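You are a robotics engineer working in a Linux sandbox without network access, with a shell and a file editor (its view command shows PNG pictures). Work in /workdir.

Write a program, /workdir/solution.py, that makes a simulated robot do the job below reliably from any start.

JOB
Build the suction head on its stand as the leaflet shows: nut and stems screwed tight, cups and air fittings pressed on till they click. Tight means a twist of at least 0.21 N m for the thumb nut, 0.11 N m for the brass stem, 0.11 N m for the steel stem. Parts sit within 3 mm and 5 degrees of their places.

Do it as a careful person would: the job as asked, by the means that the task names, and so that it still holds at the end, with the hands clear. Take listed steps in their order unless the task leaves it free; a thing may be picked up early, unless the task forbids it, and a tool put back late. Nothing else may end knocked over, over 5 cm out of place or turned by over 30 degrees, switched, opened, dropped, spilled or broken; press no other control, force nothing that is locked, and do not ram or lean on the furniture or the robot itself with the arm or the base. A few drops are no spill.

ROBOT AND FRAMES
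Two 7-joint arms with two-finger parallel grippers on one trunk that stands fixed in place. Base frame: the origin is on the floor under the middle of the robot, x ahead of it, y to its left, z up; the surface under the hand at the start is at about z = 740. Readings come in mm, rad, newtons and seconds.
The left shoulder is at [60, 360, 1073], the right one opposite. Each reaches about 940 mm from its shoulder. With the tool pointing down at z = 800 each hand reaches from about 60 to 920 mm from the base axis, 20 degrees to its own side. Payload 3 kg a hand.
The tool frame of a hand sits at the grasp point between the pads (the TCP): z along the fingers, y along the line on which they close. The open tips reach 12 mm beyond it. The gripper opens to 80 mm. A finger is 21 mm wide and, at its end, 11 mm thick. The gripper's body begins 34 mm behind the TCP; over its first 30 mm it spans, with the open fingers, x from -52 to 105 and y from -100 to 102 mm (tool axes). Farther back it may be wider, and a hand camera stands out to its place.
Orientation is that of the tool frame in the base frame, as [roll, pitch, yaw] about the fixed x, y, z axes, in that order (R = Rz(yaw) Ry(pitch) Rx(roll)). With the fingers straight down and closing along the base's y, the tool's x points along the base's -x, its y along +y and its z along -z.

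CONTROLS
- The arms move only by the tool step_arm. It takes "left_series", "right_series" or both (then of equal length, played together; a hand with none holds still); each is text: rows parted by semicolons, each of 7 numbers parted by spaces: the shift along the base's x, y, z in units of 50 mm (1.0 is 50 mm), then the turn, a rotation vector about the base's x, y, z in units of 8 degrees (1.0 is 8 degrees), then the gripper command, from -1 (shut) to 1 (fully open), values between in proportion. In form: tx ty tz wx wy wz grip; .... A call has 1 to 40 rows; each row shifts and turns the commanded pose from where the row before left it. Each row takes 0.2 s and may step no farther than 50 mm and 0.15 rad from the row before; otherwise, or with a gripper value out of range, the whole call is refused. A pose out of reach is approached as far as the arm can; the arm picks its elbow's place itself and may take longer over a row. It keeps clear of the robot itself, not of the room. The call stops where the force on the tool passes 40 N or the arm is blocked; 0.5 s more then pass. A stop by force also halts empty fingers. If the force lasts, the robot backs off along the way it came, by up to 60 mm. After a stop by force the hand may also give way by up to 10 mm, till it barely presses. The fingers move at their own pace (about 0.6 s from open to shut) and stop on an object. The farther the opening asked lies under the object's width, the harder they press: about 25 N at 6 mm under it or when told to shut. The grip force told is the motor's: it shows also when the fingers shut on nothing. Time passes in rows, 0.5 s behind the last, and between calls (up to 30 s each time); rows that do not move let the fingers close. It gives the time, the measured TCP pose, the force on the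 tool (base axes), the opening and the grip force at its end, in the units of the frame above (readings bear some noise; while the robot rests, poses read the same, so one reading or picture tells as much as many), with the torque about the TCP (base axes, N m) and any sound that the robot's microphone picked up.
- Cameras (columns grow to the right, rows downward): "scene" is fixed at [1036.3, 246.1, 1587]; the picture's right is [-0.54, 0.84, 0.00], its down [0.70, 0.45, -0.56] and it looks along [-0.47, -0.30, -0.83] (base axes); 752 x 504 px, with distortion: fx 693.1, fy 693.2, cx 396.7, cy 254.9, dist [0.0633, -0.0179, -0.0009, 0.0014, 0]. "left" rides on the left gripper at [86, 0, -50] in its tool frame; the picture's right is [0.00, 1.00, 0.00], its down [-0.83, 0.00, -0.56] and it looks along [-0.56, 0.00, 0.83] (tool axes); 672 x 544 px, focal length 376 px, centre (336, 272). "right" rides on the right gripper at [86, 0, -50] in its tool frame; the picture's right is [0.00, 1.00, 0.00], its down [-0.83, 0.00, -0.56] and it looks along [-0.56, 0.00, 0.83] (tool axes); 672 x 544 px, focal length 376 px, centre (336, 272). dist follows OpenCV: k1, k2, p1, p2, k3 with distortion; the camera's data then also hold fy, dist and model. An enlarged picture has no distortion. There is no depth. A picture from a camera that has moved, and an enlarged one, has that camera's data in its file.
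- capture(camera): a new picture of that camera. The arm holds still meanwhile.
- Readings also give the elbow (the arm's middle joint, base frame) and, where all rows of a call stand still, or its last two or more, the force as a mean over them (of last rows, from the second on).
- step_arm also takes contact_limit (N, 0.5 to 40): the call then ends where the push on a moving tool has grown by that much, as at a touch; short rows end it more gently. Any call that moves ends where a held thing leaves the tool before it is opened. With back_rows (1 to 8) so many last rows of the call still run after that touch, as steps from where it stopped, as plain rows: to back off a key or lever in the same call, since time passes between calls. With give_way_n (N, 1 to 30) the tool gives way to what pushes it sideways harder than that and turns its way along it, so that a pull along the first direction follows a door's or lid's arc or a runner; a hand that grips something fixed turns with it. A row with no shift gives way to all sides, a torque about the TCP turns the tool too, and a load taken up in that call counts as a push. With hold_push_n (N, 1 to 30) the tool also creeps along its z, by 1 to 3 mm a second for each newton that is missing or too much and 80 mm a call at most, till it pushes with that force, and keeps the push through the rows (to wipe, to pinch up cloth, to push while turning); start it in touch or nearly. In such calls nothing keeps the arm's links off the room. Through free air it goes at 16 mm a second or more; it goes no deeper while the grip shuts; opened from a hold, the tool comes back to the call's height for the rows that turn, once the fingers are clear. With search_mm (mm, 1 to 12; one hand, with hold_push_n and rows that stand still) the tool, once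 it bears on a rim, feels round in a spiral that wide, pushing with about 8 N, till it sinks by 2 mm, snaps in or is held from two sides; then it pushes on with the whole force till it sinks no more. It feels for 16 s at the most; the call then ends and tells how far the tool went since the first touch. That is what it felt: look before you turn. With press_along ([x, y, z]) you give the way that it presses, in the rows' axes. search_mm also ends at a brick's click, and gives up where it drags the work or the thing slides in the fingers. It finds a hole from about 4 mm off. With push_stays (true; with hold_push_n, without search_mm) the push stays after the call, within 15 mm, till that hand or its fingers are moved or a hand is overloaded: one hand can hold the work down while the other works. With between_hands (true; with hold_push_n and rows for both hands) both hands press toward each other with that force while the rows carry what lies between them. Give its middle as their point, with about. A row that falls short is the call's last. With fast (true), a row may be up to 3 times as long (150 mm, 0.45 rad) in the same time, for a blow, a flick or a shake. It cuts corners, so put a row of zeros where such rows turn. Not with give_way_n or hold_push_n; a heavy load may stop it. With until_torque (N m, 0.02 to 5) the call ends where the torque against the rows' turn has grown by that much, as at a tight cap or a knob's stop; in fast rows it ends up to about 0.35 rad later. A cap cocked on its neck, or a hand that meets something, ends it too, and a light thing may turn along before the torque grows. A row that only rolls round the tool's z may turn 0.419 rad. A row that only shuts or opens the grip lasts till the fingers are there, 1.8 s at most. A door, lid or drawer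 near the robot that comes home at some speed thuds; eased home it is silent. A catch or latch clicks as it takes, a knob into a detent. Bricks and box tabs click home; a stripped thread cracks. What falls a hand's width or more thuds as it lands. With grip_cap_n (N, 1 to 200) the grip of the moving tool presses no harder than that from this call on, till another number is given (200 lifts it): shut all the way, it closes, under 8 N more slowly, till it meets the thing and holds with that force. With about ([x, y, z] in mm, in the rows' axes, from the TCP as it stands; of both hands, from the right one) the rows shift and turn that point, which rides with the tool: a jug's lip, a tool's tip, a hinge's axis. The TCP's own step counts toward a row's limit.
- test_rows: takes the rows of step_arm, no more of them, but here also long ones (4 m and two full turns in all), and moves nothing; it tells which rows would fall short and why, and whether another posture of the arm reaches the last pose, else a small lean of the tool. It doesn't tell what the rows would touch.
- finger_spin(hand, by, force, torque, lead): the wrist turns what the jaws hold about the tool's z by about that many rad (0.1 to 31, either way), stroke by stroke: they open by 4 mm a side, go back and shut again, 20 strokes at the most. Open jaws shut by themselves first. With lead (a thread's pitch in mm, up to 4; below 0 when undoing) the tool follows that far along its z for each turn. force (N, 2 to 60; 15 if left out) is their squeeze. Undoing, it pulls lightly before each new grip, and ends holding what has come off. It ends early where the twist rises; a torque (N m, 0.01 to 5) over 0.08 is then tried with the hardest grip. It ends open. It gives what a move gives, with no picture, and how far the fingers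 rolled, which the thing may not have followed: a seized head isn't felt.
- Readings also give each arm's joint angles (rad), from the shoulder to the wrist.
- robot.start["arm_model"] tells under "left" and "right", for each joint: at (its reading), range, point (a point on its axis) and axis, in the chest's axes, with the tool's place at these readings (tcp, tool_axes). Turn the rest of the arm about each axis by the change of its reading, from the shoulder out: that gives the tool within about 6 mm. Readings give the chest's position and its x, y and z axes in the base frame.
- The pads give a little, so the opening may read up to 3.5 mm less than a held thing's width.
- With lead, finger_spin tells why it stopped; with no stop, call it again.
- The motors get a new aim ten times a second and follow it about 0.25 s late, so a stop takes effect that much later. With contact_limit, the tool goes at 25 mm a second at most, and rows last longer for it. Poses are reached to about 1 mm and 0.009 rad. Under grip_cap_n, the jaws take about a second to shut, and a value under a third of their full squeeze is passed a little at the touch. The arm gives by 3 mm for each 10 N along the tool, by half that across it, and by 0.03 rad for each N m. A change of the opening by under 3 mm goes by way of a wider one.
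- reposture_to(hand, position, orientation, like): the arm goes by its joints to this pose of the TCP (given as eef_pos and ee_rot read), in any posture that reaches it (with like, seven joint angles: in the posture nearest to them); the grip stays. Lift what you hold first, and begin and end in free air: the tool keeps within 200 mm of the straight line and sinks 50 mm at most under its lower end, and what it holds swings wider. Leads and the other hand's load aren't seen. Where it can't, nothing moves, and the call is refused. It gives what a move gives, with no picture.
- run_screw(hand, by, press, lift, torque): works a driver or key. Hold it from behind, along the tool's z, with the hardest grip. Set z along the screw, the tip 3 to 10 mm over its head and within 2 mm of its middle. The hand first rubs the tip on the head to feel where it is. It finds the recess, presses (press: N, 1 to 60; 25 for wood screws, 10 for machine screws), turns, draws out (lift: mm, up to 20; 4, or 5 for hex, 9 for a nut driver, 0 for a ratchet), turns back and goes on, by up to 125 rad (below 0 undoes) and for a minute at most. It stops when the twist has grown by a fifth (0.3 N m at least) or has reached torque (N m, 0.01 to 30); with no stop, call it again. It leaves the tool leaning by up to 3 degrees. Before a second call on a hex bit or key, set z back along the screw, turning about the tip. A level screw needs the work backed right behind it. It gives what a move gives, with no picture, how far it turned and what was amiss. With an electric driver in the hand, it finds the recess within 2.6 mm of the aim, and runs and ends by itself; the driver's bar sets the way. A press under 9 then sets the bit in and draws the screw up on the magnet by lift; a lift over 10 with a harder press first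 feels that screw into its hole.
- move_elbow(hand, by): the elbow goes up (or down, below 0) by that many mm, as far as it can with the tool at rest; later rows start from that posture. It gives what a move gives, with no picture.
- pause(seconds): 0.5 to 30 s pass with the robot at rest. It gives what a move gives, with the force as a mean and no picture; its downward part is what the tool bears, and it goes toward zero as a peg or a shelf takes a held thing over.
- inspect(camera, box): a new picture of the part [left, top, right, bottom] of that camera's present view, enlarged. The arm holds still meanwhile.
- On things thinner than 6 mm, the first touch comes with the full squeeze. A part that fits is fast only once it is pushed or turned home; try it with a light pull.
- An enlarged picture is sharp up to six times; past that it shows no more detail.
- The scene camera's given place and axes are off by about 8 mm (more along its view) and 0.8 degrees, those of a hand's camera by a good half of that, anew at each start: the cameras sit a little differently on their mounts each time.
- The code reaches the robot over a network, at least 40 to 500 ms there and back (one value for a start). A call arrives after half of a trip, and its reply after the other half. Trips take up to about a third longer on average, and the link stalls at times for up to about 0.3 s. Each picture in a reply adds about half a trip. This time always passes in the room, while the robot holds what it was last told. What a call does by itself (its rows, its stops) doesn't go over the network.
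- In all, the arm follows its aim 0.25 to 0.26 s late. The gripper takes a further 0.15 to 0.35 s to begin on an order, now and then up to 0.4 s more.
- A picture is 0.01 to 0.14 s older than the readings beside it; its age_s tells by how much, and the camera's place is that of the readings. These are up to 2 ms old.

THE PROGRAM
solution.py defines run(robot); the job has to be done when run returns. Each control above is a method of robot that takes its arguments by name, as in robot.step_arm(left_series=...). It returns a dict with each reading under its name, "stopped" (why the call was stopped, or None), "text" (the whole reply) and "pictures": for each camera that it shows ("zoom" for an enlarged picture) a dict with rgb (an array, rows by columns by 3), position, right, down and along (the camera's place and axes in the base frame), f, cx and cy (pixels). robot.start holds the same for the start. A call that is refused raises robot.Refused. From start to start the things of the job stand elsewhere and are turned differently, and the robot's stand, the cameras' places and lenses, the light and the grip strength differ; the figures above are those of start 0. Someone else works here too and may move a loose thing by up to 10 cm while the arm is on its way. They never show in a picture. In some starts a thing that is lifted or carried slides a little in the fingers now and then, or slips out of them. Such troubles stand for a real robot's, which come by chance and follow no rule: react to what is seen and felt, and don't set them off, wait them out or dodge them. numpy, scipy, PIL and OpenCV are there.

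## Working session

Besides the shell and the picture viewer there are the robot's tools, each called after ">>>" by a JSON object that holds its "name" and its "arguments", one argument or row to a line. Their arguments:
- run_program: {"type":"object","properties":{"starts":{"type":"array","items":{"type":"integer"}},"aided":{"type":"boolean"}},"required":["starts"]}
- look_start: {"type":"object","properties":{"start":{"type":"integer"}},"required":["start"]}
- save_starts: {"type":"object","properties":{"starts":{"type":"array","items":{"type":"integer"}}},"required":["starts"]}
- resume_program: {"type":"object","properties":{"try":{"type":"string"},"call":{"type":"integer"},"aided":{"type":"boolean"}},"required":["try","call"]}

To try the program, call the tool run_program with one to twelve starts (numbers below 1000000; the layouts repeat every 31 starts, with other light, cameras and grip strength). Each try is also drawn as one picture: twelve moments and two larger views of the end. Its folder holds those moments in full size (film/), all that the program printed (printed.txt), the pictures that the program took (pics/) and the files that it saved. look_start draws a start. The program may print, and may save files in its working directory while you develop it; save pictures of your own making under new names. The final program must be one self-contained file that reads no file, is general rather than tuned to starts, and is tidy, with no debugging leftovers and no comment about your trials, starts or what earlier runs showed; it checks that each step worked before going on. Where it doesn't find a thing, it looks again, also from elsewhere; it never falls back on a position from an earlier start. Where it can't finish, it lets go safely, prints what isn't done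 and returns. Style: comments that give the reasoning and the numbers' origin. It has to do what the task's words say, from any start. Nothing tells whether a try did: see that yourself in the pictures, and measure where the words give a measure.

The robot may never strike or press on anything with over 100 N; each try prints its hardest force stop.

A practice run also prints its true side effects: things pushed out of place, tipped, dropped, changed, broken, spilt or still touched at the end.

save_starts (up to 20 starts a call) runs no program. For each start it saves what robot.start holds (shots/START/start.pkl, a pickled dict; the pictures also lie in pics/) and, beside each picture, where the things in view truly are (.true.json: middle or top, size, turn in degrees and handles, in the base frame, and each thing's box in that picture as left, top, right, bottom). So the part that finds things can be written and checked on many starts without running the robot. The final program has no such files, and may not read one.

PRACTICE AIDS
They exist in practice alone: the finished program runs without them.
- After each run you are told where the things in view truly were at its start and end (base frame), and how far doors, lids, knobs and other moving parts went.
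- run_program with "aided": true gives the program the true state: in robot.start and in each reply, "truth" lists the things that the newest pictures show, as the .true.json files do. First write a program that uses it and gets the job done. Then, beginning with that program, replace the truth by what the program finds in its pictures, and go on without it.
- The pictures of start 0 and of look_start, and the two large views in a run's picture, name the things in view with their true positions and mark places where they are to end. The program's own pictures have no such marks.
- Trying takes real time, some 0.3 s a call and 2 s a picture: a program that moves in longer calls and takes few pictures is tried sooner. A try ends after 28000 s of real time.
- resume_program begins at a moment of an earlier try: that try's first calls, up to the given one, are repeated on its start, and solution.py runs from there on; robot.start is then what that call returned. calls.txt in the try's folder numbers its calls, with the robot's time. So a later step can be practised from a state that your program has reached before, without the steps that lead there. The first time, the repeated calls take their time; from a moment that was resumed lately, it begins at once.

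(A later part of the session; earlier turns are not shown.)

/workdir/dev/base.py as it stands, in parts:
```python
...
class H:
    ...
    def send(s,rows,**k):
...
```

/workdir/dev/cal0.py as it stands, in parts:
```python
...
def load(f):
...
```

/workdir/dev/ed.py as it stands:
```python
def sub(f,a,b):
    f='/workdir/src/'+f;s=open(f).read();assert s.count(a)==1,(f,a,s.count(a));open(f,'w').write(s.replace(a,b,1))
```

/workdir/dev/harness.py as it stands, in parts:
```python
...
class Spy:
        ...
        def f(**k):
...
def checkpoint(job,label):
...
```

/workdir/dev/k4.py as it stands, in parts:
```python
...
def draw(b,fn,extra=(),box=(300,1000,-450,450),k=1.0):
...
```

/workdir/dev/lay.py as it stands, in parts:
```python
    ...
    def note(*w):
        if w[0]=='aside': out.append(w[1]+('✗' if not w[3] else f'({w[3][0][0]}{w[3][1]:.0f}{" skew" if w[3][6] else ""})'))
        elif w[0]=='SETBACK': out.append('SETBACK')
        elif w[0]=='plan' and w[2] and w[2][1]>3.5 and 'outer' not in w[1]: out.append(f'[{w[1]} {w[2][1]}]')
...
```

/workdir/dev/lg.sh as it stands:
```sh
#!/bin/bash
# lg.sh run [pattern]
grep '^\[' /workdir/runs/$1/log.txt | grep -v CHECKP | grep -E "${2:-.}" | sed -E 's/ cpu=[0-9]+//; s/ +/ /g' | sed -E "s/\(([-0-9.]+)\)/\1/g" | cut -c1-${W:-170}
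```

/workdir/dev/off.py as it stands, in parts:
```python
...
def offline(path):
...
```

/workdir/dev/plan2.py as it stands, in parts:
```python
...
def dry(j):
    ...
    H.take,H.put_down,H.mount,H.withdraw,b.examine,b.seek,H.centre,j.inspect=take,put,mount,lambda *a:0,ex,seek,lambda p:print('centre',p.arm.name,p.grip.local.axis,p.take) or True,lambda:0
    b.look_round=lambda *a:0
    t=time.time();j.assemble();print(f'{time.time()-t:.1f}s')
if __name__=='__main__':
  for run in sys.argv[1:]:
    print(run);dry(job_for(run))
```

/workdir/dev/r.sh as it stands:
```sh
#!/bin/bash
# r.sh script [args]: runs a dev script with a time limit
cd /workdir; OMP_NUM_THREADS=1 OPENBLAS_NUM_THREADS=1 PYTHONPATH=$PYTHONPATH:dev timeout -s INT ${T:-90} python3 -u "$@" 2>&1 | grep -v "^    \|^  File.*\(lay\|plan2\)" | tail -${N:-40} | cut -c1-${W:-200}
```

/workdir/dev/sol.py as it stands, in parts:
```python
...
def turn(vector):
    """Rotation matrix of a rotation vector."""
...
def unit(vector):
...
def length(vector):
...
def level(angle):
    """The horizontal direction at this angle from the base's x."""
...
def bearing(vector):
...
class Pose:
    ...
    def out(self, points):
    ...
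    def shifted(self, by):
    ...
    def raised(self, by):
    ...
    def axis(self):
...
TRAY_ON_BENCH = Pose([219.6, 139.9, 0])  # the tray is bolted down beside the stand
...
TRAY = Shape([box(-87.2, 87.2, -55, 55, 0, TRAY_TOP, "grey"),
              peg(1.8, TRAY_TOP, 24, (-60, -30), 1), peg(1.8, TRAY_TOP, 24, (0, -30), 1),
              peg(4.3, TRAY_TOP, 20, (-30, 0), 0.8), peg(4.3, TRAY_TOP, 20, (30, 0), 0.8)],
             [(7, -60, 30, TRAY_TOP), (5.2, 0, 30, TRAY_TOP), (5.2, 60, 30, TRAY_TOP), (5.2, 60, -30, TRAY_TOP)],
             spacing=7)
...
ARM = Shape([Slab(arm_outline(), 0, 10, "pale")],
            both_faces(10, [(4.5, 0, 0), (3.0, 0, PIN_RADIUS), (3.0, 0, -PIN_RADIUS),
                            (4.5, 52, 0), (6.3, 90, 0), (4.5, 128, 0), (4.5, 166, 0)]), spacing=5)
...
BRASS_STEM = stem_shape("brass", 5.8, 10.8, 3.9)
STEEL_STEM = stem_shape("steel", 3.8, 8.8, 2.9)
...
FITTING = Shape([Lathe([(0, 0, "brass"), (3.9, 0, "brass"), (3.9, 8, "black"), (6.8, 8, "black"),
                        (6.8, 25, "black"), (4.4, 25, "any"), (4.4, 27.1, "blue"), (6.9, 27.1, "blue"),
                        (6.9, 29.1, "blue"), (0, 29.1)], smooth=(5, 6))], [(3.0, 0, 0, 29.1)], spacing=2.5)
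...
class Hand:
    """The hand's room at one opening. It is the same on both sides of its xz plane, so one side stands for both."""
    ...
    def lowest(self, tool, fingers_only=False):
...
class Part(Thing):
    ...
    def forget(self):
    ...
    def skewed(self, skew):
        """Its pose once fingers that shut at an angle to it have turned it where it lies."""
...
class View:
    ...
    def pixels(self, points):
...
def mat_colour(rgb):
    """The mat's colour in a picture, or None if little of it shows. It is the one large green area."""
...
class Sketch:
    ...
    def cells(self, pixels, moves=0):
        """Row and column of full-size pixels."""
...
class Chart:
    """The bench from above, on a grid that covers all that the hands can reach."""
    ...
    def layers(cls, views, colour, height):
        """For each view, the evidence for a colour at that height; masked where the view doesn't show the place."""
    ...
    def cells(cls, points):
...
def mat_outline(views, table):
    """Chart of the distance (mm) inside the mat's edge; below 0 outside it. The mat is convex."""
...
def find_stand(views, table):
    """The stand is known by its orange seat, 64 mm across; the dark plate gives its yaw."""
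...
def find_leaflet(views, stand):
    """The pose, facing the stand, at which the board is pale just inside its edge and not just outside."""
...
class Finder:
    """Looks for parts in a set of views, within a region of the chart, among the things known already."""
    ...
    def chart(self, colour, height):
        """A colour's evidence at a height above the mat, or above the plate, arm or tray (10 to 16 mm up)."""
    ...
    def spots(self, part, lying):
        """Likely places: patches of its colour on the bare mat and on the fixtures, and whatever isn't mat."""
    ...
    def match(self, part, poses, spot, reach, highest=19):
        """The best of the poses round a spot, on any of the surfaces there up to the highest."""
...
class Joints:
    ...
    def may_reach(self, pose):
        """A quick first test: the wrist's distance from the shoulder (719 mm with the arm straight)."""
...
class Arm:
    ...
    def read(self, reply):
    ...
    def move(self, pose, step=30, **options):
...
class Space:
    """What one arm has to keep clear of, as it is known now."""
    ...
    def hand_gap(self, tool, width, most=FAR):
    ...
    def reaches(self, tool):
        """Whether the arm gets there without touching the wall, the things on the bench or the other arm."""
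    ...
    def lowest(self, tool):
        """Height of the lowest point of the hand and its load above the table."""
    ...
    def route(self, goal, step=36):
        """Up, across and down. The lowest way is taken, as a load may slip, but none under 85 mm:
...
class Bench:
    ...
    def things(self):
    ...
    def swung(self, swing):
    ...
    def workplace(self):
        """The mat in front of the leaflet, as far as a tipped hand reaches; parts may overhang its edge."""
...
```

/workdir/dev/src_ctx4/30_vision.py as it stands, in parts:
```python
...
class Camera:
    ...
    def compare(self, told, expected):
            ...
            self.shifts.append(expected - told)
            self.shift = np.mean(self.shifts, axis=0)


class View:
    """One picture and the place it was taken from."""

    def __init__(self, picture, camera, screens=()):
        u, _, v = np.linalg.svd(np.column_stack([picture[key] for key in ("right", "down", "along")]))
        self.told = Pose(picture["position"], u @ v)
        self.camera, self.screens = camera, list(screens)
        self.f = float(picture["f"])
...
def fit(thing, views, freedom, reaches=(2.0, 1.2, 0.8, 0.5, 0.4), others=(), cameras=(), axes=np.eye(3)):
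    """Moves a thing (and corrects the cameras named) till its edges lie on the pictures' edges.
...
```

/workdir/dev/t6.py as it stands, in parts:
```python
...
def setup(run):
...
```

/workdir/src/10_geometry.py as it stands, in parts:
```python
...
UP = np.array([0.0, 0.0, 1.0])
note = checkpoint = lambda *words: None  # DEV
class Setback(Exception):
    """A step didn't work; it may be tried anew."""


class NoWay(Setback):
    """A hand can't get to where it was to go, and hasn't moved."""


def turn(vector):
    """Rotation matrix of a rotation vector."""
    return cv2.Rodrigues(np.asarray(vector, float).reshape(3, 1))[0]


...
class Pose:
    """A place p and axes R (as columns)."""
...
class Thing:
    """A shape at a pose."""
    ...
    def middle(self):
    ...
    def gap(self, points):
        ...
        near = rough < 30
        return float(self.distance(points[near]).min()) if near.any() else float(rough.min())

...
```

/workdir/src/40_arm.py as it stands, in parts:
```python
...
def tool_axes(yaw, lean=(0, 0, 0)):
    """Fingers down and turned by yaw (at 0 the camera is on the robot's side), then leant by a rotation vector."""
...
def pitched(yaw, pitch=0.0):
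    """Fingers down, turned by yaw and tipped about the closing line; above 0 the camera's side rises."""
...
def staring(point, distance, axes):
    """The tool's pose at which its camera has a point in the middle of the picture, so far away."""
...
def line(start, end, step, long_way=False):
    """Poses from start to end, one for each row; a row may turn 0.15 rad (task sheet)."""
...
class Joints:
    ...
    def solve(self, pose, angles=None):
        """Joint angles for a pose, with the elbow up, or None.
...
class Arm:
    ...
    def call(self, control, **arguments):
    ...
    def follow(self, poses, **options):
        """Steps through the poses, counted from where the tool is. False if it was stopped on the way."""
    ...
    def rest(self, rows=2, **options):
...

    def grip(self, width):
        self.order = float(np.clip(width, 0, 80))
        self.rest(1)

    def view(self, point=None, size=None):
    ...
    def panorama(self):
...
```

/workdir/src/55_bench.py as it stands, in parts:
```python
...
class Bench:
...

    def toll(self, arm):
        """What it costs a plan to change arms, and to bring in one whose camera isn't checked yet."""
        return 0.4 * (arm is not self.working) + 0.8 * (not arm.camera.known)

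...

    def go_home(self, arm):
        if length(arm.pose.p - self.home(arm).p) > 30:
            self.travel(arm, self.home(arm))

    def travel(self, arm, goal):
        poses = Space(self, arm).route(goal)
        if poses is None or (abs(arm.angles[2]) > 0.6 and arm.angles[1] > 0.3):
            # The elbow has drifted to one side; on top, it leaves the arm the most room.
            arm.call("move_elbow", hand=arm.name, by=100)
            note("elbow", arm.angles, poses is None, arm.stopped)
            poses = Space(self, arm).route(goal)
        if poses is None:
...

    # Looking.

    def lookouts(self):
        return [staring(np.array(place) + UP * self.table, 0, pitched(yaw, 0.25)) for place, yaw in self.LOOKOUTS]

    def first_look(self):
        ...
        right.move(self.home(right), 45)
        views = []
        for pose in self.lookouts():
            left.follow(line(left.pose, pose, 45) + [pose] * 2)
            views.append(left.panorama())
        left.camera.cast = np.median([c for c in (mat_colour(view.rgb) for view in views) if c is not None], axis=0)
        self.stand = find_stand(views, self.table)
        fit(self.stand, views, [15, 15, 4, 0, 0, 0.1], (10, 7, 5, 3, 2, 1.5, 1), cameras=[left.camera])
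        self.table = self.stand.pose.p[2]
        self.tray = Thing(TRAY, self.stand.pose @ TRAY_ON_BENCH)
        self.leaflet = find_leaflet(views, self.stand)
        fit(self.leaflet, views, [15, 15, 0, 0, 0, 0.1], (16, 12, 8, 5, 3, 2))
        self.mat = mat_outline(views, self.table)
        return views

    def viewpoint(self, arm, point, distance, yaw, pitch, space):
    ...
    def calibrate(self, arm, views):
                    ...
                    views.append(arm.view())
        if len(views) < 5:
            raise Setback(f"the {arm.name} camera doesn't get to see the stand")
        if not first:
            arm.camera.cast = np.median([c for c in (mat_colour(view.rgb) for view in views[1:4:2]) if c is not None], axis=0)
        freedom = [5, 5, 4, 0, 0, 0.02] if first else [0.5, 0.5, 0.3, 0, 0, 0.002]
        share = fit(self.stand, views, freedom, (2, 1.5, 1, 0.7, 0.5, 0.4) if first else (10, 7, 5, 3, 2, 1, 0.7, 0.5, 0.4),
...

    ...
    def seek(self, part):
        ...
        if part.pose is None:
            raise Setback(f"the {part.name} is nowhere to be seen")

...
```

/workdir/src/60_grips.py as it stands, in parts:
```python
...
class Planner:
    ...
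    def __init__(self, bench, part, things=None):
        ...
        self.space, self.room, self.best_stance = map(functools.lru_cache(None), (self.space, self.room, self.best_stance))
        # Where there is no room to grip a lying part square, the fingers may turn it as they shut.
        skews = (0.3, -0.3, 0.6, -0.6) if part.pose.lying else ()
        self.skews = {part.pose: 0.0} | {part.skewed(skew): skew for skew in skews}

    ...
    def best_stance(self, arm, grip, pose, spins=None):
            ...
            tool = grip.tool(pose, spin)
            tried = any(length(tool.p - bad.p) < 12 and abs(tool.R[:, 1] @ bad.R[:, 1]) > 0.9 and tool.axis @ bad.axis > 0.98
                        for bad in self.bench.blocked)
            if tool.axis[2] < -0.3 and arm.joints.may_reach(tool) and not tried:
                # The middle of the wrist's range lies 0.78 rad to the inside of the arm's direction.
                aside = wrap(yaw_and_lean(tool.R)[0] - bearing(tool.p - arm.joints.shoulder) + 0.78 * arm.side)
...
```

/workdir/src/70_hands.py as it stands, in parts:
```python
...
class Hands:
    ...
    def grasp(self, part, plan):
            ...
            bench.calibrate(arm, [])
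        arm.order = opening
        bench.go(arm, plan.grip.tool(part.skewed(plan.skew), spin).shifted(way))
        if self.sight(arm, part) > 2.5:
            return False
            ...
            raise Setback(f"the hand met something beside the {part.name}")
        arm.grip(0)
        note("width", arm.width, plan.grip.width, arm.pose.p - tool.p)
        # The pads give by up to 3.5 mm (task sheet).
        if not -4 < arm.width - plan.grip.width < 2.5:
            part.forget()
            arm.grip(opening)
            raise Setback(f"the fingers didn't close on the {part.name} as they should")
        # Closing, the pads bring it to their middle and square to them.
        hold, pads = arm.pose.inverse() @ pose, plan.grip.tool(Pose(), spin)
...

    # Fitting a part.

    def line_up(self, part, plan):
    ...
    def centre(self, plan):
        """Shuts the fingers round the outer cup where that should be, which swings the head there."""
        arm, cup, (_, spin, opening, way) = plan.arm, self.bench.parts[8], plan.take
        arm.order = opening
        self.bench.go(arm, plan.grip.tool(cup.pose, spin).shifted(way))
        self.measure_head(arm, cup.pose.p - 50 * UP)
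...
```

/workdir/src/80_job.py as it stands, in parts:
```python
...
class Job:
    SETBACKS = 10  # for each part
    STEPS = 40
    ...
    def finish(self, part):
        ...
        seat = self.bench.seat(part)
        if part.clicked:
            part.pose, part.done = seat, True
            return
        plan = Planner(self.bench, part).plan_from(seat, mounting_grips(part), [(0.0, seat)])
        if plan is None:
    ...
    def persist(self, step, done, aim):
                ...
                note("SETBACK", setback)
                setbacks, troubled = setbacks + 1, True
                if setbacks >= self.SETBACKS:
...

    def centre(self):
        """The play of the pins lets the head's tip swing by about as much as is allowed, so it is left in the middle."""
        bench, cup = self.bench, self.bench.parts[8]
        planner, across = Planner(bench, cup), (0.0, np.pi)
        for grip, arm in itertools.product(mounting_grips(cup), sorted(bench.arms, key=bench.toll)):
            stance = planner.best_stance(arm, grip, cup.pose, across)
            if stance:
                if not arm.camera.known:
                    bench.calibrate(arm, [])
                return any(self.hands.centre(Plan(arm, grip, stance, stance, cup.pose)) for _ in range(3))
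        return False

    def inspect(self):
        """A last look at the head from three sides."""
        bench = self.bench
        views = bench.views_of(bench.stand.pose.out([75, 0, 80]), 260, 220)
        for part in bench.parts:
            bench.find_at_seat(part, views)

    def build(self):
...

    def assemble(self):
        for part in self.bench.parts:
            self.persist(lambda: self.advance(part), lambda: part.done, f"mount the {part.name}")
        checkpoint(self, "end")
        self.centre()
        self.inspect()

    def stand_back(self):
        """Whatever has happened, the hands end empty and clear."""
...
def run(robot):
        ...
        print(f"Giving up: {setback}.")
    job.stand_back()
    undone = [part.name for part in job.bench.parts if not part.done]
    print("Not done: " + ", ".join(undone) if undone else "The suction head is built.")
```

View /workdir/v/a.png

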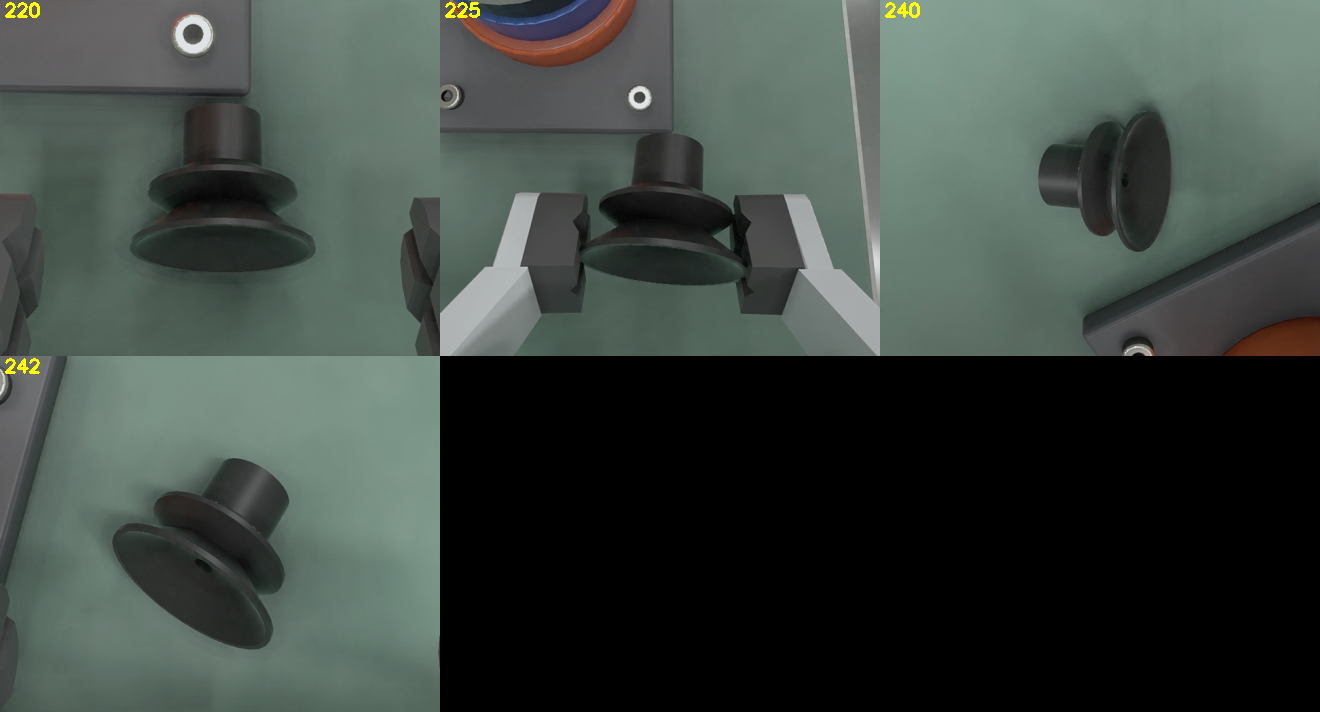

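```bash
cd /workdir && cp -r src dev/src_ctx5 && cat > dev/e.py <<'E'
from ed import sub
# posture reset
sub('55_bench.py','''            poses = Space(self, arm).route(goal)
        if poses is None:
            raise NoWay''','''            poses = Space(self, arm).route(goal)
        if poses is None and abs(arm.angles[2]) > 0.2:
            self.unwind(arm)
            poses = Space(self, arm).route(goal)
        if poses is None:
            raise NoWay''')
sub('55_bench.py','''    # Looking.

''','''    def unwind(self, arm):
        """On long ways the joints drift. High in front of the shoulder there is room to take up the usual posture again."""
        pose = Pose([540, 150 * arm.side, self.table + 400], tool_axes(-0.6 * arm.side))
        poses = Space(self, arm).route(pose)
        if poses is not None and arm.follow(poses + [pose]):
            arm.call("reposture_to", hand=arm.name, position=pose.p.tolist(), like=arm.joints.solve(pose).tolist(),
                     orientation=Rotation.from_matrix(pose.R).as_euler("xyz").tolist())
            note("unwound", arm.angles, arm.pose.p, arm.stopped)

    # Looking.

''')
# first look
sub('55_bench.py','''    def lookouts(self):
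        return [staring(np.array(place) + UP * self.table, 0, pitched(yaw, 0.25)) for place, yaw in self.LOOKOUTS]
''','''    def lookouts(self, aside=0.0):
        return [staring(np.array(place) + [0, aside, self.table], 0, pitched(yaw, 0.25)) for place, yaw in self.LOOKOUTS]
''')
sub('55_bench.py','''        views = []
        for pose in self.lookouts():
            left.follow(line(left.pose, pose, 45) + [pose] * 2)
            views.append(left.panorama())
        left.camera.cast = np.median([c for c in (mat_colour(view.rgb) for view in views) if c is not None], axis=0)
        self.stand = find_stand(views, self.table)
        fit(self.stand, views, [15, 15, 4, 0, 0, 0.1], (10, 7, 5, 3, 2, 1.5, 1), cameras=[left.camera])
        self.table = self.stand.pose.p[2]
        self.tray = Thing(TRAY, self.stand.pose @ TRAY_ON_BENCH)
        self.leaflet = find_leaflet(views, self.stand)
        fit(self.leaflet, views, [15, 15, 0, 0, 0, 0.1], (16, 12, 8, 5, 3, 2))
        self.mat = mat_outline(views, self.table)
        return views
''','''        for aside in (0, 100, -40):
            views = []
            for pose in self.lookouts(aside)[::-1 if aside > 0 else 1]:
                left.follow(line(left.pose, pose, 45) + [pose] * 2)
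                views.append(left.panorama())
            if left.camera.balance(views) and self.find_fixtures(views):
                return views
        raise Setback("the stand and the leaflet are nowhere to be seen")

    def find_fixtures(self, views):
        camera, stand = views[0].camera, find_stand(views, self.table)
        camera.error = Pose()
        share = stand and fit(stand, views, [15, 15, 4, 0, 0, 0.1], (10, 7, 5, 3, 2, 1.5, 1), cameras=[camera])
        note("stand", share)
        leaflet = find_leaflet(views, stand) if stand and share > 0.45 else None
        if leaflet is None:
            return False
        share = fit(leaflet, views, [15, 15, 0, 0, 0, 0.1], (16, 12, 8, 5, 3, 2))
        note("leaflet", share, leaflet.pose.p, leaflet.pose.yaw)
        self.stand, self.leaflet, self.tray = stand, leaflet, Thing(TRAY, stand.pose @ TRAY_ON_BENCH)
        self.table = stand.pose.p[2]
        self.mat = mat_outline(views, self.table)
        return True
''')
sub('55_bench.py','''        if len(views) < 5:
            raise Setback(f"the {arm.name} camera doesn't get to see the stand")
        if not first:
            arm.camera.cast = np.median([c for c in (mat_colour(view.rgb) for view in views[1:4:2]) if c is not None], axis=0)
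''','''        if len(views) < 5 or not (first or arm.camera.balance(views[1:4:2])):
            raise Setback(f"the {arm.name} camera doesn't get to see the stand")
''')
sub('30_vision.py','''            self.shift = np.mean(self.shifts, axis=0)

''','''            self.shift = np.mean(self.shifts, axis=0)

    def balance(self, views):
        """Takes the colour cast from the mat. False if too little of that shows."""
        colours = [colour for colour in (mat_colour(view.rgb) for view in views) if colour is not None]
        if colours:
            self.cast = np.median(colours, axis=0)
        return bool(colours)

''')
# lost parts
sub('10_geometry.py','''    """A step didn't work; it may be tried anew."""

''','''    """A step didn't work; it may be tried anew."""

    weight = 1


class Lost(Setback):
    """The whole bench was searched in vain; there is little point in doing that often."""

    weight = 5

''')
sub('55_bench.py','raise Setback(f"the {part.name} is nowhere to be seen")','raise Lost(f"the {part.name} is nowhere to be seen")')
sub('80_job.py','setbacks, troubled = setbacks + 1, True','setbacks, troubled = setbacks + setback.weight, True')
sub('80_job.py','SETBACKS = 10  # for each part','SETBACKS = 12  # for each part')
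# gentle closing
sub('40_arm.py','''    def grip(self, width):
        self.order = float(np.clip(width, 0, 80))
        self.rest(1)
''','''    def grip(self, width, most=200):
        """The squeeze is capped at so many N; 200 lifts the cap (task sheet)."""
        self.order = float(np.clip(width, 0, 80))
        self.rest(1, grip_cap_n=most)
''')
sub('70_hands.py','''        arm.grip(0)
        note("width", arm.width, plan.grip.width, arm.pose.p - tool.p)
        # The pads give by up to 3.5 mm (task sheet).
        if not -4 < arm.width - plan.grip.width < 2.5:
            part.forget()
            arm.grip(opening)
            raise Setback(f"the fingers didn't close on the {part.name} as they should")
''','''        # A part that doesn't stand may be caught on a slope, and the full squeeze would then shoot it away.
        for squeeze, most in ((5, 12), (200, 2.5))[part.pose.tilt < 0.01:]:
            arm.grip(0, squeeze)
            note("width", arm.width, plan.grip.width, arm.pose.p - tool.p, squeeze)
            # The pads give by up to 3.5 mm (task sheet).
            if not -4 < arm.width - plan.grip.width < most:
                part.forget()
                arm.grip(opening)
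                raise Setback(f"the fingers didn't close on the {part.name} as they should")
''')
sub('60_grips.py','''        # Where there is no room to grip a lying part square, the fingers may turn it as they shut.
        skews = (0.3, -0.3, 0.6, -0.6) if part.pose.lying else ()
''','''        # Where there is no room to grip a lying rod square, the fingers may turn it as they shut. A disc would turn away.
        skews = (0.3, -0.3, 0.5, -0.5) if part.pose.lying and part.shape in (BRASS_STEM, STEEL_STEM, FITTING) else ()
''')
E
cd dev && python3 e.py && cd .. && ./build.sh dev/harness.py && cat > dev/q.py <<'E'
from k4 import *
j=offline('runs/024_start5/'+sorted(os.listdir('runs/024_start5'),key=lambda f:int(f[6:-4]) if f.startswith('state') else -1)[-1]);b=j.bench
print([(p.name,p.pose and p.middle.round(),p.done) for p in b.parts])
draw(b,'v/a.png',box=(250,950,-400,400),k=.9)
E
dev/r.sh dev/q.py; dev/lg.sh 024_start5 | sed -n 12,40p; ls runs/024_start5
```

```text
[('tool flange', array([591., 166., 801.]), True), ('spacer', array([591., 166., 794.]), True), ('tool arm', array([691., -52., 744.]), False), ('washer', array([537.,  21., 743.]), False), ('thumb nu
[28 t=40] search washer 0.656 [536.74 20.84 738.37] 0.000
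[28 t=40] plan tool flange ('left', 0.15, ([ 0., 0., -1.]), 0, ([ 0., 0., 38.]), (21.8, ([ 0., 0., 50.])), (21.8, ([ 0., 0., 50.])))
[30 t=65] sight tool flange [-0.29 0.27 -0. ] 0.009 0.896 0.600
[33 t=70] width 7.400 7.800 [0.55 1.14 0.03]
[35 t=73] hold tool flange 0.000 [ 0. -0. 0.9] -0.011 0.791 0.511 7.400
[35 t=73] hold tool flange -1.500 [ 0. -0. 0.96] -0.011 0.781 0.511 7.400
[37 t=77] hold tool flange 0.000 [ 0. 0. -0.05] -0.001 0.844 0.536 7.400
[40 t=83] lower tool flange [-0.16 -0.06 0.54] [ 0. 0.6 -0.9] True
[44 t=88] head [-0.04 -0.54 0. ] 0.000 0.009 0.909
[45 t=88] sight tool flange [-0.04 -0.57 0. ] 0.001 0.844 0.519
[45 t=88] plan spacer ('left', 0.19, ([ 0., 0., -1.]), 0, ([ 0. , 0. , 14.5]), (65.8, ([ 0., 0., 61.])), (65.8, ([ 0., 0., 61.])))
[47 t=94] sight spacer [-0.73 0.22 -0. ] -0.003 0.871 0.586
[50 t=101] width 51.300 51.800 [ 1.41 0.95 -1.2 ]
[52 t=105] hold spacer 0.000 [-0. -0. 0.86] -0.009 0.620 0.475 51.300
[52 t=105] hold spacer -1.500 [-0. 0. 0.89] -0.003 0.679 0.470 51.300
[55 t=110] head [-0.09 -0.48 0. ] 0.009 0.007 0.902
[56 t=110] hold spacer 0.000 [ 0. -0. -0.1] 0.007 0.672 0.590 51.300
[61 t=121] lower spacer [-0.25 0.13 0.47] [-0.6 0.8 0.2] True
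[65 t=126] head [-0.31 -0.45 -0. ] 0.007 0.015 0.888
[66 t=126] sight spacer [ 0. -1.29 0. ] 0.009 0.913 0.590
[66 t=126] plan tool arm None
[66 t=126] aside tool arm 23 None
[66 t=126] aside tool arm 24 None
[66 t=126] SETBACK there is no way to grip the tool arm
[72 t=149] search tool arm 0.620 [745.79 1.1 738.67] 0.000
[72 t=149] plan tool arm None
[72 t=149] aside tool arm 23 None
[72 t=149] aside tool arm 24 None
[72 t=149] SETBACK there is no way to grip the tool arm
calls.txt
film
film.png
log.txt
pics
printed.txt
solution.py
state_102.pkl
state_108.pkl
state_114.pkl
state_120.pkl
state_28.pkl
state_37.pkl
state_45.pkl
state_56.pkl
state_66.pkl
state_72.pkl
state_78.pkl
state_84.pkl
state_90.pkl
state_96.pkl
texts.txt
```

View /workdir/v/a.png

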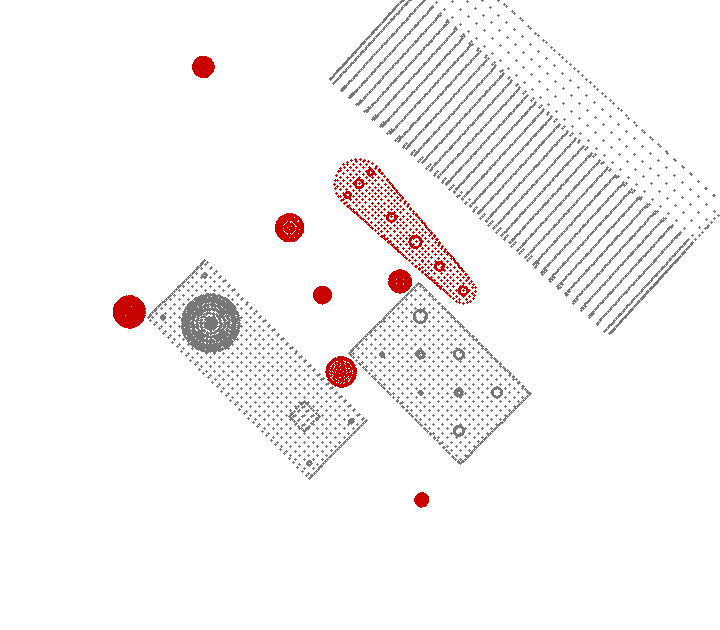

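```bash
cd /workdir && cat > dev/e.py <<'E'
from ed import sub
sub('60_grips.py','''            tried = any(length(tool.p - bad.p) < 12 and abs(tool.R[:, 1] @ bad.R[:, 1]) > 0.9 and tool.axis @ bad.axis > 0.98
                        for bad in self.bench.blocked)
            if tool.axis[2] < -0.3 and arm.joints.may_reach(tool) and not tried:
''','''            if tool.axis[2] < -0.3 and arm.joints.may_reach(tool) and not self.bench.has_failed(tool):
''')
sub('55_bench.py','''    def toll(self, arm):
''','''    def has_failed(self, tool):
        return any(length(tool.p - bad.p) < 12 and abs(tool.R[:, 1] @ bad.R[:, 1]) > 0.9 and tool.axis @ bad.axis > 0.98
                   for bad in self.blocked)

    def toll(self, arm):
''')
open('/workdir/src/60_grips.py','a').write('''    # Where no grip is free, the shut fingers push the part over the mat to where one is.

    def pushed(self, point, push):
        """Where the part gets. Pushed off its middle, it turns too: its friction is spread over its whole face."""
        points = self.part.pose.out(self.part.shape.points)
        centre, spread = points.mean(0), points[:, :2].var(0).sum()
        lever = np.cross(point - centre, unit(push))[2]
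        share = spread / (spread + lever ** 2)
        return self.part.pose.turned(UP * share * length(push) * lever / spread, centre).shifted(push * share)

    def pusher(self, point, push):
        """An arm, and its pose 5 mm short of the part with the tips 3 mm over the table; None where there is no room."""
        hand, cloud = Hand(0), self.part.cloud
        for pitch, spin, arm in itertools.product((0, 0.3, -0.3, 0.6), np.arange(4) * np.pi / 2, sorted(self.bench.arms, key=self.bench.toll)):
            tool, space = Pose(point, pitched(bearing(push) + spin, pitch)), self.space(arm, self.part.pose)
            tool = tool.raised(cloud[:, 2].min() + 3 - hand.lowest(tool))
            while min(hand.gap(tool.raised(height), cloud, 6) for height in (0, 15, 30)) < 5:
                tool = tool.shifted(-unit(push))
            shifts = shifts_along(UP * HOVER) + [push * share for share in np.linspace(0, 1, 7)]
            if not self.bench.has_failed(tool) and all(space.hand_gap(tool.shifted(shift), 0, 3) > 2 for shift in shifts) \\
                    and all(space.reaches(tool.shifted(shift)) for shift in (0 * UP, push, UP * 80)):
                return arm, tool
        return None

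    def shove(self):
        """The shortest push after which the part can be gripped, as (arm, tool, push, goal); None if there is none."""
        part, cloud = self.part, self.space(self.bench.working, self.part.pose).cloud
        centre, gap = part.pose.out(part.shape.points.mean(0)), min(5, part.gap(cloud) - 0.5)
        lines = [(centre, level(angle)) for angle in self.SPINS]
        if part.shape is ARM:
            lines = [(centre + part.pose.R[:, 0] * along, part.pose.R[:, 1] * side) for along in (0, -30, -55, 30, 60) for side in (1, -1)]
        for distance, (point, way) in itertools.product((30, 45, 60, 80), lines):
            poses = [self.pushed(point, way * distance * share) for share in (0.2, 0.4, 0.6, 0.8, 1)]
            if all(Thing(part.shape, pose).gap(cloud) > gap for pose in poses) and self.bench.mat[Chart.cells(poses[-1].p)] > 25:
                pusher = self.pusher(point, way * (distance + 5))
                if pusher and self.can_hold(moving_grips(part), poses[-2], 2.5):
                    return *pusher, way * (distance + 5), poses[-1]
        return None

''')
sub('70_hands.py','''    # Fitting a part.
''','''    def shove(self, part, arm, tool, push, goal):
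        if not arm.camera.known:
            self.bench.calibrate(arm, [])
        arm.order = 0.0
        self.bench.go(arm, tool.raised(HOVER))
        if self.approach(arm, tool, UP * HOVER, 0):
            arm.move(tool.shifted(push), 4, contact_limit=8)
            note("shoved", arm.pose.p - tool.p, push, arm.force, arm.stopped)
            arm.move(arm.pose.shifted(-4 * unit(push)))
            arm.hover, part.pose = arm.pose.p + UP * HOVER, goal
        self.bench.blocked.append(tool)
        part.forget()
        self.withdraw(arm)

    # Fitting a part.
''')
sub('80_job.py','''        part.forget()
        raise Setback(f"there is no way to grip the {part.name}")
''','''        shove = None if bench.at_seat(part) else planner.shove()
        note("shove", part.name, shove and (shove[0].name, shove[1].p, shove[1].axis, shove[2]))
        if shove:
            return self.hands.shove(part, *shove)
        others = [other for other in bench.near(part) if other in bench.loose() and other not in waiting]
        if others:
            return self.set_aside(min(others, key=lambda other: other.gap(part.cloud)), (*waiting, part))
        part.forget()
        raise Setback(f"there is no way to grip the {part.name}")
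''')
# last look
sub('80_job.py','''        """A last look at the head from three sides."""
        bench = self.bench
        views = bench.views_of(bench.stand.pose.out([75, 0, 80]), 260, 220)
        for part in bench.parts:
            bench.find_at_seat(part, views)
''','''        """A last look from three sides at the parts that lie on top. Any that doesn't sit right counts as not done."""
        bench = self.bench
        views = bench.views_of(bench.stand.pose.out([105, 0, 100]), 250, 200)
        for part in bench.parts:
            if part.clicks and views:
                pose = bench.find_at_seat(part, views)
                if pose is None or length(pose.p - part.pose.p) > 3:
                    part.forget()
''')
sub('80_job.py','''        for part in self.bench.parts:
            self.persist(lambda: self.advance(part), lambda: part.done, f"mount the {part.name}")
        checkpoint(self, "end")
        self.centre()
        self.inspect()
''','''        """What the last look finds fault with gets a second turn."""
        for second_turn in (False, True):
            for part in self.bench.parts:
                self.persist(lambda: self.advance(part) or part.done, lambda: part.done, f"mount the {part.name}")
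''')
s=open('/workdir/src/80_job.py').read()
a=s.index('    def assemble(self):');b=s.index('    def stand_back')
s=s[:a]+'''    def mount_all(self):
        for part in self.bench.parts:
            self.persist(lambda: self.advance(part), lambda: part.done, f"mount the {part.name}")

    def assemble(self):
        self.mount_all()
        checkpoint(self, "end")
        self.persist(self.centre, lambda: self.centred, "centre the head")
        self.inspect()
        self.mount_all()

'''+s[b:]
a=s.index('    def centre(self):');b=s.index('    def inspect')
s=s[:a]+'''    def centre(self):
        """The play of the pins lets the head's tip swing by about as much as is allowed, so it is left in the middle."""
        bench, cup = self.bench, self.bench.parts[8]
        planner, across = Planner(bench, cup), (0.0, np.pi)
        for grip, arm in itertools.product(mounting_grips(cup), sorted(bench.arms, key=bench.toll)):
            stance = planner.best_stance(arm, grip, cup.pose, across)
            if stance and any(self.hands.centre(Plan(arm, grip, stance, stance, cup.pose)) for _ in range(3)):
                return
            if stance:
                break
        print(f"The head stays {np.degrees(bench.swing):.1f} degrees off the stand's line.")

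'''+s[b:]
s=s.replace('''        self.persist(self.centre, lambda: self.centred, "centre the head")
''','''        self.centre()
''')
open('/workdir/src/80_job.py','w').write(s)
sub('70_hands.py','''        arm, cup, (_, spin, opening, way) = plan.arm, self.bench.parts[8], plan.take
        arm.order = opening
''','''        arm, cup, (_, spin, opening, way) = plan.arm, self.bench.parts[8], plan.take
        arm.order = opening
''')
sub('80_job.py','''        if part.clicked:
            part.pose, part.done = seat, True
            return
''','''        part.clicked &= part.pose.p[2] < seat.p[2] + 2.5
        if part.clicked:
            part.pose, part.done = seat, True
            return
''')
# calibrate whenever a hand is first sent anywhere
s=open('/workdir/src/70_hands.py').read()
s=s.replace('''        if not arm.camera.known:
            bench.calibrate(arm, [])
        arm.order = opening
        bench.go(arm, plan.grip.tool(part.skewed(plan.skew), spin).shifted(way))
''','''        bench.send(arm, plan.grip.tool(part.skewed(plan.skew), spin).shifted(way), opening)
''').replace('''        if not arm.camera.known:
            self.bench.calibrate(arm, [])
        arm.order = 0.0
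        self.bench.go(arm, tool.raised(HOVER))
''','''        self.bench.send(arm, tool.raised(HOVER), 0.0)
''').replace('''        arm.order = opening
        self.bench.go(arm, plan.grip.tool(cup.pose, spin).shifted(way))
''','''        self.bench.send(arm, plan.grip.tool(cup.pose, spin).shifted(way), opening)
''')
open('/workdir/src/70_hands.py','w').write(s)
sub('55_bench.py','''    def go_home(self, arm):
''','''    def send(self, arm, goal, opening):
        """Brings an empty hand to its work; if that is its first, by way of checking its camera."""
        if not arm.camera.known:
            self.calibrate(arm, [])
        arm.order = opening
        self.go(arm, goal)

    def go_home(self, arm):
''')
sub('80_job.py','''    job.stand_back()
''','''    if job.bench.stand:
        job.stand_back()
''')
E
cd dev && python3 e.py && cd .. && ./build.sh dev/harness.py && python3 - <<'E'
s=open('/workdir/dev/plan2.py').read()
s=s.replace("    b.look_round=lambda *a:0\n","    b.look_round=lambda *a:0\n    def shove(part,arm,tool,push,goal): part.pose=goal\n    H.shove=shove\n")
open('/workdir/dev/plan2.py','w').write(s)
s=open('/workdir/dev/lay.py').read()
s=s.replace("        elif w[0]=='SETBACK'","        elif w[0]=='shove': out.append('SHOVE '+w[1]+('✗' if not w[2] else ''))\n        elif w[0]=='SETBACK'")
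open('/workdir/dev/lay.py','w').write(s)
E
cat > dev/q.py <<'E'
from k4 import *
j=offline('runs/024_start5/state_66.pkl');dry(j)
E
T=300 W=220 dev/r.sh dev/q.py
```

```text
SEEK tool arm
Traceback (most recent call last):
  File "/workdir/dev/q.py", line 2, in <module>
  File "/workdir/dev/sol.py", line 2330, in assemble
  File "/workdir/dev/sol.py", line 2327, in mount_all
  File "/workdir/dev/sol.py", line 2288, in persist
  File "/workdir/dev/sol.py", line 2327, in <lambda>
  File "/workdir/dev/sol.py", line 2242, in advance
  File "/workdir/dev/sol.py", line 2168, in in_the_way
  File "/workdir/dev/sol.py", line 1793, in can_hold
  File "/workdir/dev/sol.py", line 1793, in <genexpr>
  File "/workdir/dev/sol.py", line 1792, in <genexpr>
  File "/workdir/dev/sol.py", line 1780, in best_stance
  File "/workdir/dev/sol.py", line 1763, in room
  File "/workdir/dev/sol.py", line 1763, in <genexpr>
  File "/workdir/dev/sol.py", line 331, in gap
ValueError: zero-size array to reduction operation minimum which has no identity
```

```bash
cd /workdir && cat > dev/e.py <<'E'
from ed import sub
sub('10_geometry.py','else float(rough.min())','else float(rough.min(initial=1e3))')
E
cd dev && python3 e.py && cd .. && ./build.sh dev/harness.py; cat > dev/q.py <<'E'
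from k4 import *
j=offline('runs/024_start5/state_56.pkl');b=j.bench
a=b.arms[0];a.load=None;b.parts[1].done=True;b.swung(0);dry(j)
E
T=300 W=220 dev/r.sh dev/q.py
```

```text
plan tool arm None
aside tool arm 23 None
aside tool arm 24 None
shove tool arm ('left', array([765.84, -36.98, 756.58]), array([ 0.21, -0.21, -0.96]), array([-34.82,  35.88,   0.  ]))
plan tool arm ('left', np.float64(0.49), array([-0.15,  0.  , -0.99]), 67, array([ 0.  ,  0.  , 14.73]), (59.181000000000004, array([ 0.,  0., 50.])), (59.181000000000004, array([ 0.,  0., 50.])))
plan washer None
aside steel stem 8 ('left', np.float64(0.08), array([ 0.,  0., -1.]), array([ 0. ,  0. , 31.5]), array([648.  ,  36.  , 738.99]), 0.0, 0.0, (31.6, array([ 0.,  0., 50.])))
plan washer ('left', np.float64(0.82), array([-0.3 ,  0.  , -0.96]), 0, array([ 0.  ,  0.  , 15.87]), (45.8, array([ 0.,  0., 50.])), (45.8, array([ 0.,  0., 50.])))
plan thumb nut ('left', np.float64(0.01), array([ 0.,  0., -1.]), 0, array([ 0. ,  0. , 19.5]), (43.2, array([ 0.,  0., 50.])), (43.2, array([ 0.,  0., 50.])))
plan brass stem None
aside brass stem 8 ('left', np.float64(1.42), array([-0.3 ,  0.  , -0.96]), array([ 0.,  0., 32.]), array([744.  , 212.  , 738.99]), 0.0, 0.0, (35.6, array([ 0.,  0., 50.])))
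plan brass stem ('left', np.float64(0.0), array([ 0.,  0., -1.]), 0, array([ 0. ,  0. , 31.5]), (35.6, array([ 0.,  0., 50.])), (35.6, array([ 0.,  0., 50.])))
plan steel stem ('left', np.float64(0.0), array([ 0.,  0., -1.]), 0, array([ 0. ,  0. , 31.5]), (31.6, array([ 0.,  0., 50.])), (31.6, array([ 0.,  0., 50.])))
plan black cup ('left', np.float64(0.0), array([ 0.,  0., -1.]), 0, array([ 0.,  0., 25.]), (47.8, array([ 0.,  0., 50.])), (47.8, array([ 0.,  0., 50.])))
plan orange cup ('left', np.float64(0.06), array([ 0.,  0., -1.]), 0, array([ 0.,  0., 25.]), (37.8, array([ 0.,  0., 50.])), (37.8, array([ 0.,  0., 50.])))
plan inner air fitting ('left', np.float64(1.4), array([-0.3 ,  0.  , -0.96]), 0, array([ 3. ,  0. , 25.6]), (27.6, array([ 0.,  0., 50.])), (27.6, array([ 0.,  0., 50.])))
aside outer air fitting 24 ('left', np.float64(8.22), array([1.  , 0.  , 0.03]), array([-8. ,  0. ,  9.2]), array([745.45, 356.  , 745.89]), 1.57, 0.0, (27.6, array([ 0.,  0., 50.])))
aside outer air fitting 1 None
aside outer air fitting 8 None
aside outer air fitting 24 ('left', np.float64(4.01), array([-1.,  0.,  0.]), array([ 7.  ,  0.  , 14.55]), array([713.45, 356.  , 745.89]), 1.57, 0.0, (np.float64(43.1), array([ 0.,  0., 50.])))
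aside outer air fitting 1 ('left', np.float64(6.64), array([-0.87,  0.  , -0.5 ]), array([11. ,  0. , 25.9]), array([728.  , 180.  , 738.99]), 0.0, 0.0, (27.6, array([ 0.,  0., 50.])))
plan outer air fitting ('right', np.float64(9.33), array([-0.87,  0.  , -0.5 ]), 0, array([ 6. ,  0. , 27.6]), (27.6, array([ 0.,  0., 50.])), (17.6, array([-49.61,  49.38,  12.  ])))
centre right [ 0.  0. -1.] Stance(cost=np.float64(0.03568798874652835), spin=3.141592653589793, opening=37.8, way=array([ 0.,  0., 50.]))
112.2s
```

```bash
cd /workdir && dev/lg.sh 024_start5 | sed -n 1,13p; python3 - <<'E'
import json,glob
f=glob.glob('/workdir/shots/5/pics/*scene*.true.json')[0]
d=json.load(open(f))
for t in (d['things'] if isinstance(d,dict) and 'things' in d else d):
    if 'fitting' in str(t): print(t)
E
```

```text
[28 t=40] calibrated left 0.795 [590.79 165.84 738.99] -2.354 [ 0.06 0.4 -0.82] [-2.08 -1.87 6.51]
[28 t=40] search tool arm 0.621 [746.11 0.92 739.01] 0.000
[28 t=40] search tool flange 0.613 [507.14 185.38 738.37] 0.000
[28 t=40] search spacer 0.568 [809.23 193.14 739.3 ] 0.000
[28 t=40] search thumb nut 0.662 [696.93 78.23 738.76] 0.000
[28 t=40] search brass stem 0.527 [875.56 174.05 739.23] 0.000
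[28 t=40] search orange cup 0.688 [637.24 -44.53 738.94] 0.000
[28 t=40] search black cup 0.541 [603.43 256.21 738.11] 0.000
[28 t=40] search inner air fitting 0.476 [394.57 -68.62 739.36] 0.000
[28 t=40] search outer air fitting 0.362 [907.5 453.7 766.86] 2.548
[28 t=40] search steel stem 0.537 [622.11 41.68 738.24] 0.000
[28 t=40] search washer 0.656 [536.74 20.84 738.37] 0.000
[28 t=40] plan tool flange ('left', 0.15, ([ 0., 0., -1.]), 0, ([ 0., 0., 38.]), (21.8, ([ 0., 0., 50.])), (21.8, ([ 0., 0., 50.])))
{'name': 'air fitting', 'centre': [423.0, -30.0, 754.0], 'size': [14.0, 14.0, 29.0], 'yaw': -3.0, 'tilt': 0, 'foot_top_z': [740.0, 769.0], 'box': [444, 231, 453, 242]}
```

```bash
cd /workdir && sed -n 1,30p dev/t6.py | cut -c1-220; grep -A14 "air fitting" runs/024_start5/printed.txt | head -5; ls runs/024_start5/pics | head -20 | tr '\n' ' '
```

```text
from util import *
import os
def truth_of(s):
    T={}
    for t in truths(s):
        n={'thick washer':'washer'}.get(t['name'],t['name'])
        if n=='suction cup': n='black cup' if max(t['size'])>30 else 'orange cup'
        T.setdefault(n,[]).append(t)
    return T
def setup(run):
    cam=Camera();V=panoramas(run,cam)
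    cam.cast=np.median([c for c in map(mat_colour,(v.rgb for v in V)) if c is not None],axis=0)
    f='dev/cache_'+os.path.basename(run)+'.pkl'
    if not os.path.exists(f):
        st=find_stand(V,740)
        fit(st,V,[15,15,4,0,0,.1],(10,7,5,3,2,1.5,1),cameras=[cam])
        N=[View(pic(g),cam) for g in sorted(glob.glob(run+'/pics/*_zoom.png'))[12:17]]
        for v in N: v.screens=fingers(v.told@LENS.inverse(),80)
        fit(st,V+N,[5,5,4,0,0,.02],(2,1.5,1,.7,.5,.4),cameras=[cam])
        lf=find_leaflet(V,st);fit(lf,V,[15,15,0,0,0,.1],(16,12,8,5,3,2))
        pickle.dump((st.pose,lf.pose,cam.error),open(f,'wb'))
    a,b,cam.error=pickle.load(open(f,'rb'))
    return V,[Thing(STAND,a),Thing(TRAY,a@TRAY_ON_BENCH),Thing(LEAFLET,b)],a.p[2]
if __name__=='__main__':
  for run in sys.argv[1:]:
    s=int(run.split('start')[1]);V,known,table=setup(run);t0=time.time()
    mat=mat_outline(V,table);G=Chart.GRID;region=(mat>-12)&(known[2].pose.into(G)[...,1]<10)&(np.hypot(G[...,0]-60,np.abs(G[...,1])-360)<940);P=parts_of_the_job();T=truth_of(s);out=f'{s}:'
    for k in (2,0,1,4,5,8,7,9,10,6,3):
        p=P[k];F=Finder(V,known,table,region);sc,pose=F.search(p)
        ts=T['air fitting' if 'fitting' in p.name else p.name]
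Not done: tool arm, washer, thumb nut, brass stem, steel stem, black cup, orange cup, inner air fitting, outer air fitting
000_left.json 000_left.png 000_right.json 000_right.png 000_scene.json 000_scene.png 006_zoom.json 006_zoom.png 007_zoom.json 007_zoom.png 008_zoom.json 008_zoom.png 009_zoom.json 009_zoom.png 011_zoom.json 011_zoom.png 013_zoom.json 013_zoom.png 014_zoom.json 014_zoom.png 
```

```bash
cd /workdir && cat > dev/q.py <<'E'
from k4 import *
run='runs/024_start5';V,known,table=setup(run)
ims=[]
for v in V:
    c=v.pixels(np.array([423,-30,754.]));print(c,v.size)
    x,y=c.astype(int);im=cv2.getRectSubPix(v.rgb,(300,300),(float(x),float(y)));ims.append(np.clip(im,0,255).astype('u1')[...,::-1])
cv2.imwrite('v/a.png',np.hstack(ims))
E
dev/r.sh dev/q.py
```

```text
[728.45 317.82] [1344 1088]
[393.04 691.16] [1344 1088]
[676.68 843.47] [1344 1088]
```

View /workdir/v/a.png

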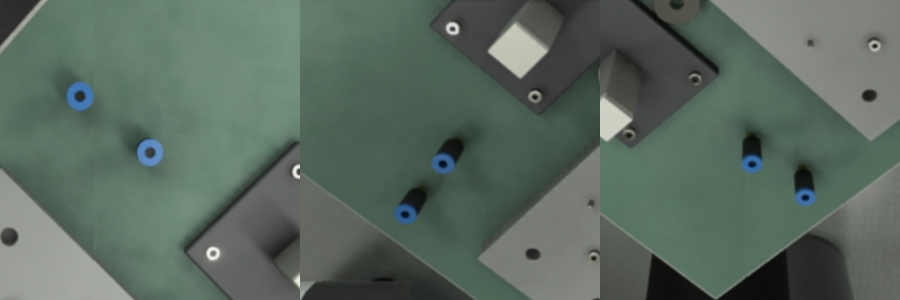

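```bash
cd /workdir && cat > dev/q.py <<'E'
from k4 import *
run='runs/024_start5';V,known,table=setup(run)
j=offline('runs/024_start5/state_28.pkl');b=j.bench
for k in(10,6,3): b.parts[k].pose=None
F=Finder(V,b.things(),b.table,b.workplace());p=b.parts[10]
print(F.region[Chart.cells(np.array([423,-30.]))],b.mat[Chart.cells(np.array([423,-30.]))])
for s in F.spots(p,False):
    sc,pose=F.match(p,p.poses(s,[0]),s,12);print(s,sc,pose and pose.p)
E
dev/r.sh dev/q.py
```

```text
True 96.1875
[884.   438.   738.99] 0.2184095297261638 [893.4  440.7  739.11]
[866.   418.   738.99] 0.19965229620445332 [878.54 430.17 739.34]
[858.   430.   738.99] 0.14006051047175538 [869.76 441.23 738.49]
[622.    42.   738.99] 0.0 None
[534.    12.   738.99] 0.0 None
[546.    24.   738.99] 0.0 None
[516.   168.   738.99] 0.0 None
[520.   186.   738.99] 0.0 None
[496.   176.   738.99] 0.0 None
[492.   190.   738.99] 0.0 None
```

```bash
cd /workdir && cat > dev/q.py <<'E'
from k4 import *
run='runs/024_start5';V,known,table=setup(run)
j=offline('runs/024_start5/state_28.pkl');b=j.bench
F=Finder(V,b.things(),b.table,b.workplace())
m=Chart.layers(V,'mat',b.table).max(0).filled(0);bl=F.chart('blue',28)
im=np.dstack([bl,m,(np.abs(b.mat)<3)+.3*b.workplace()])[::-1,::-1]
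a=np.hstack([cv2.resize(v.rgb,(413,335))[...,::-1] for v in V])
im=np.hstack([np.clip(im*255,0,255),np.zeros((430,1239-620,3))])
cv2.imwrite('v/a.png',np.vstack([a,im]).astype('u1'))
E
dev/r.sh dev/q.py
```

```text
(no output)
```

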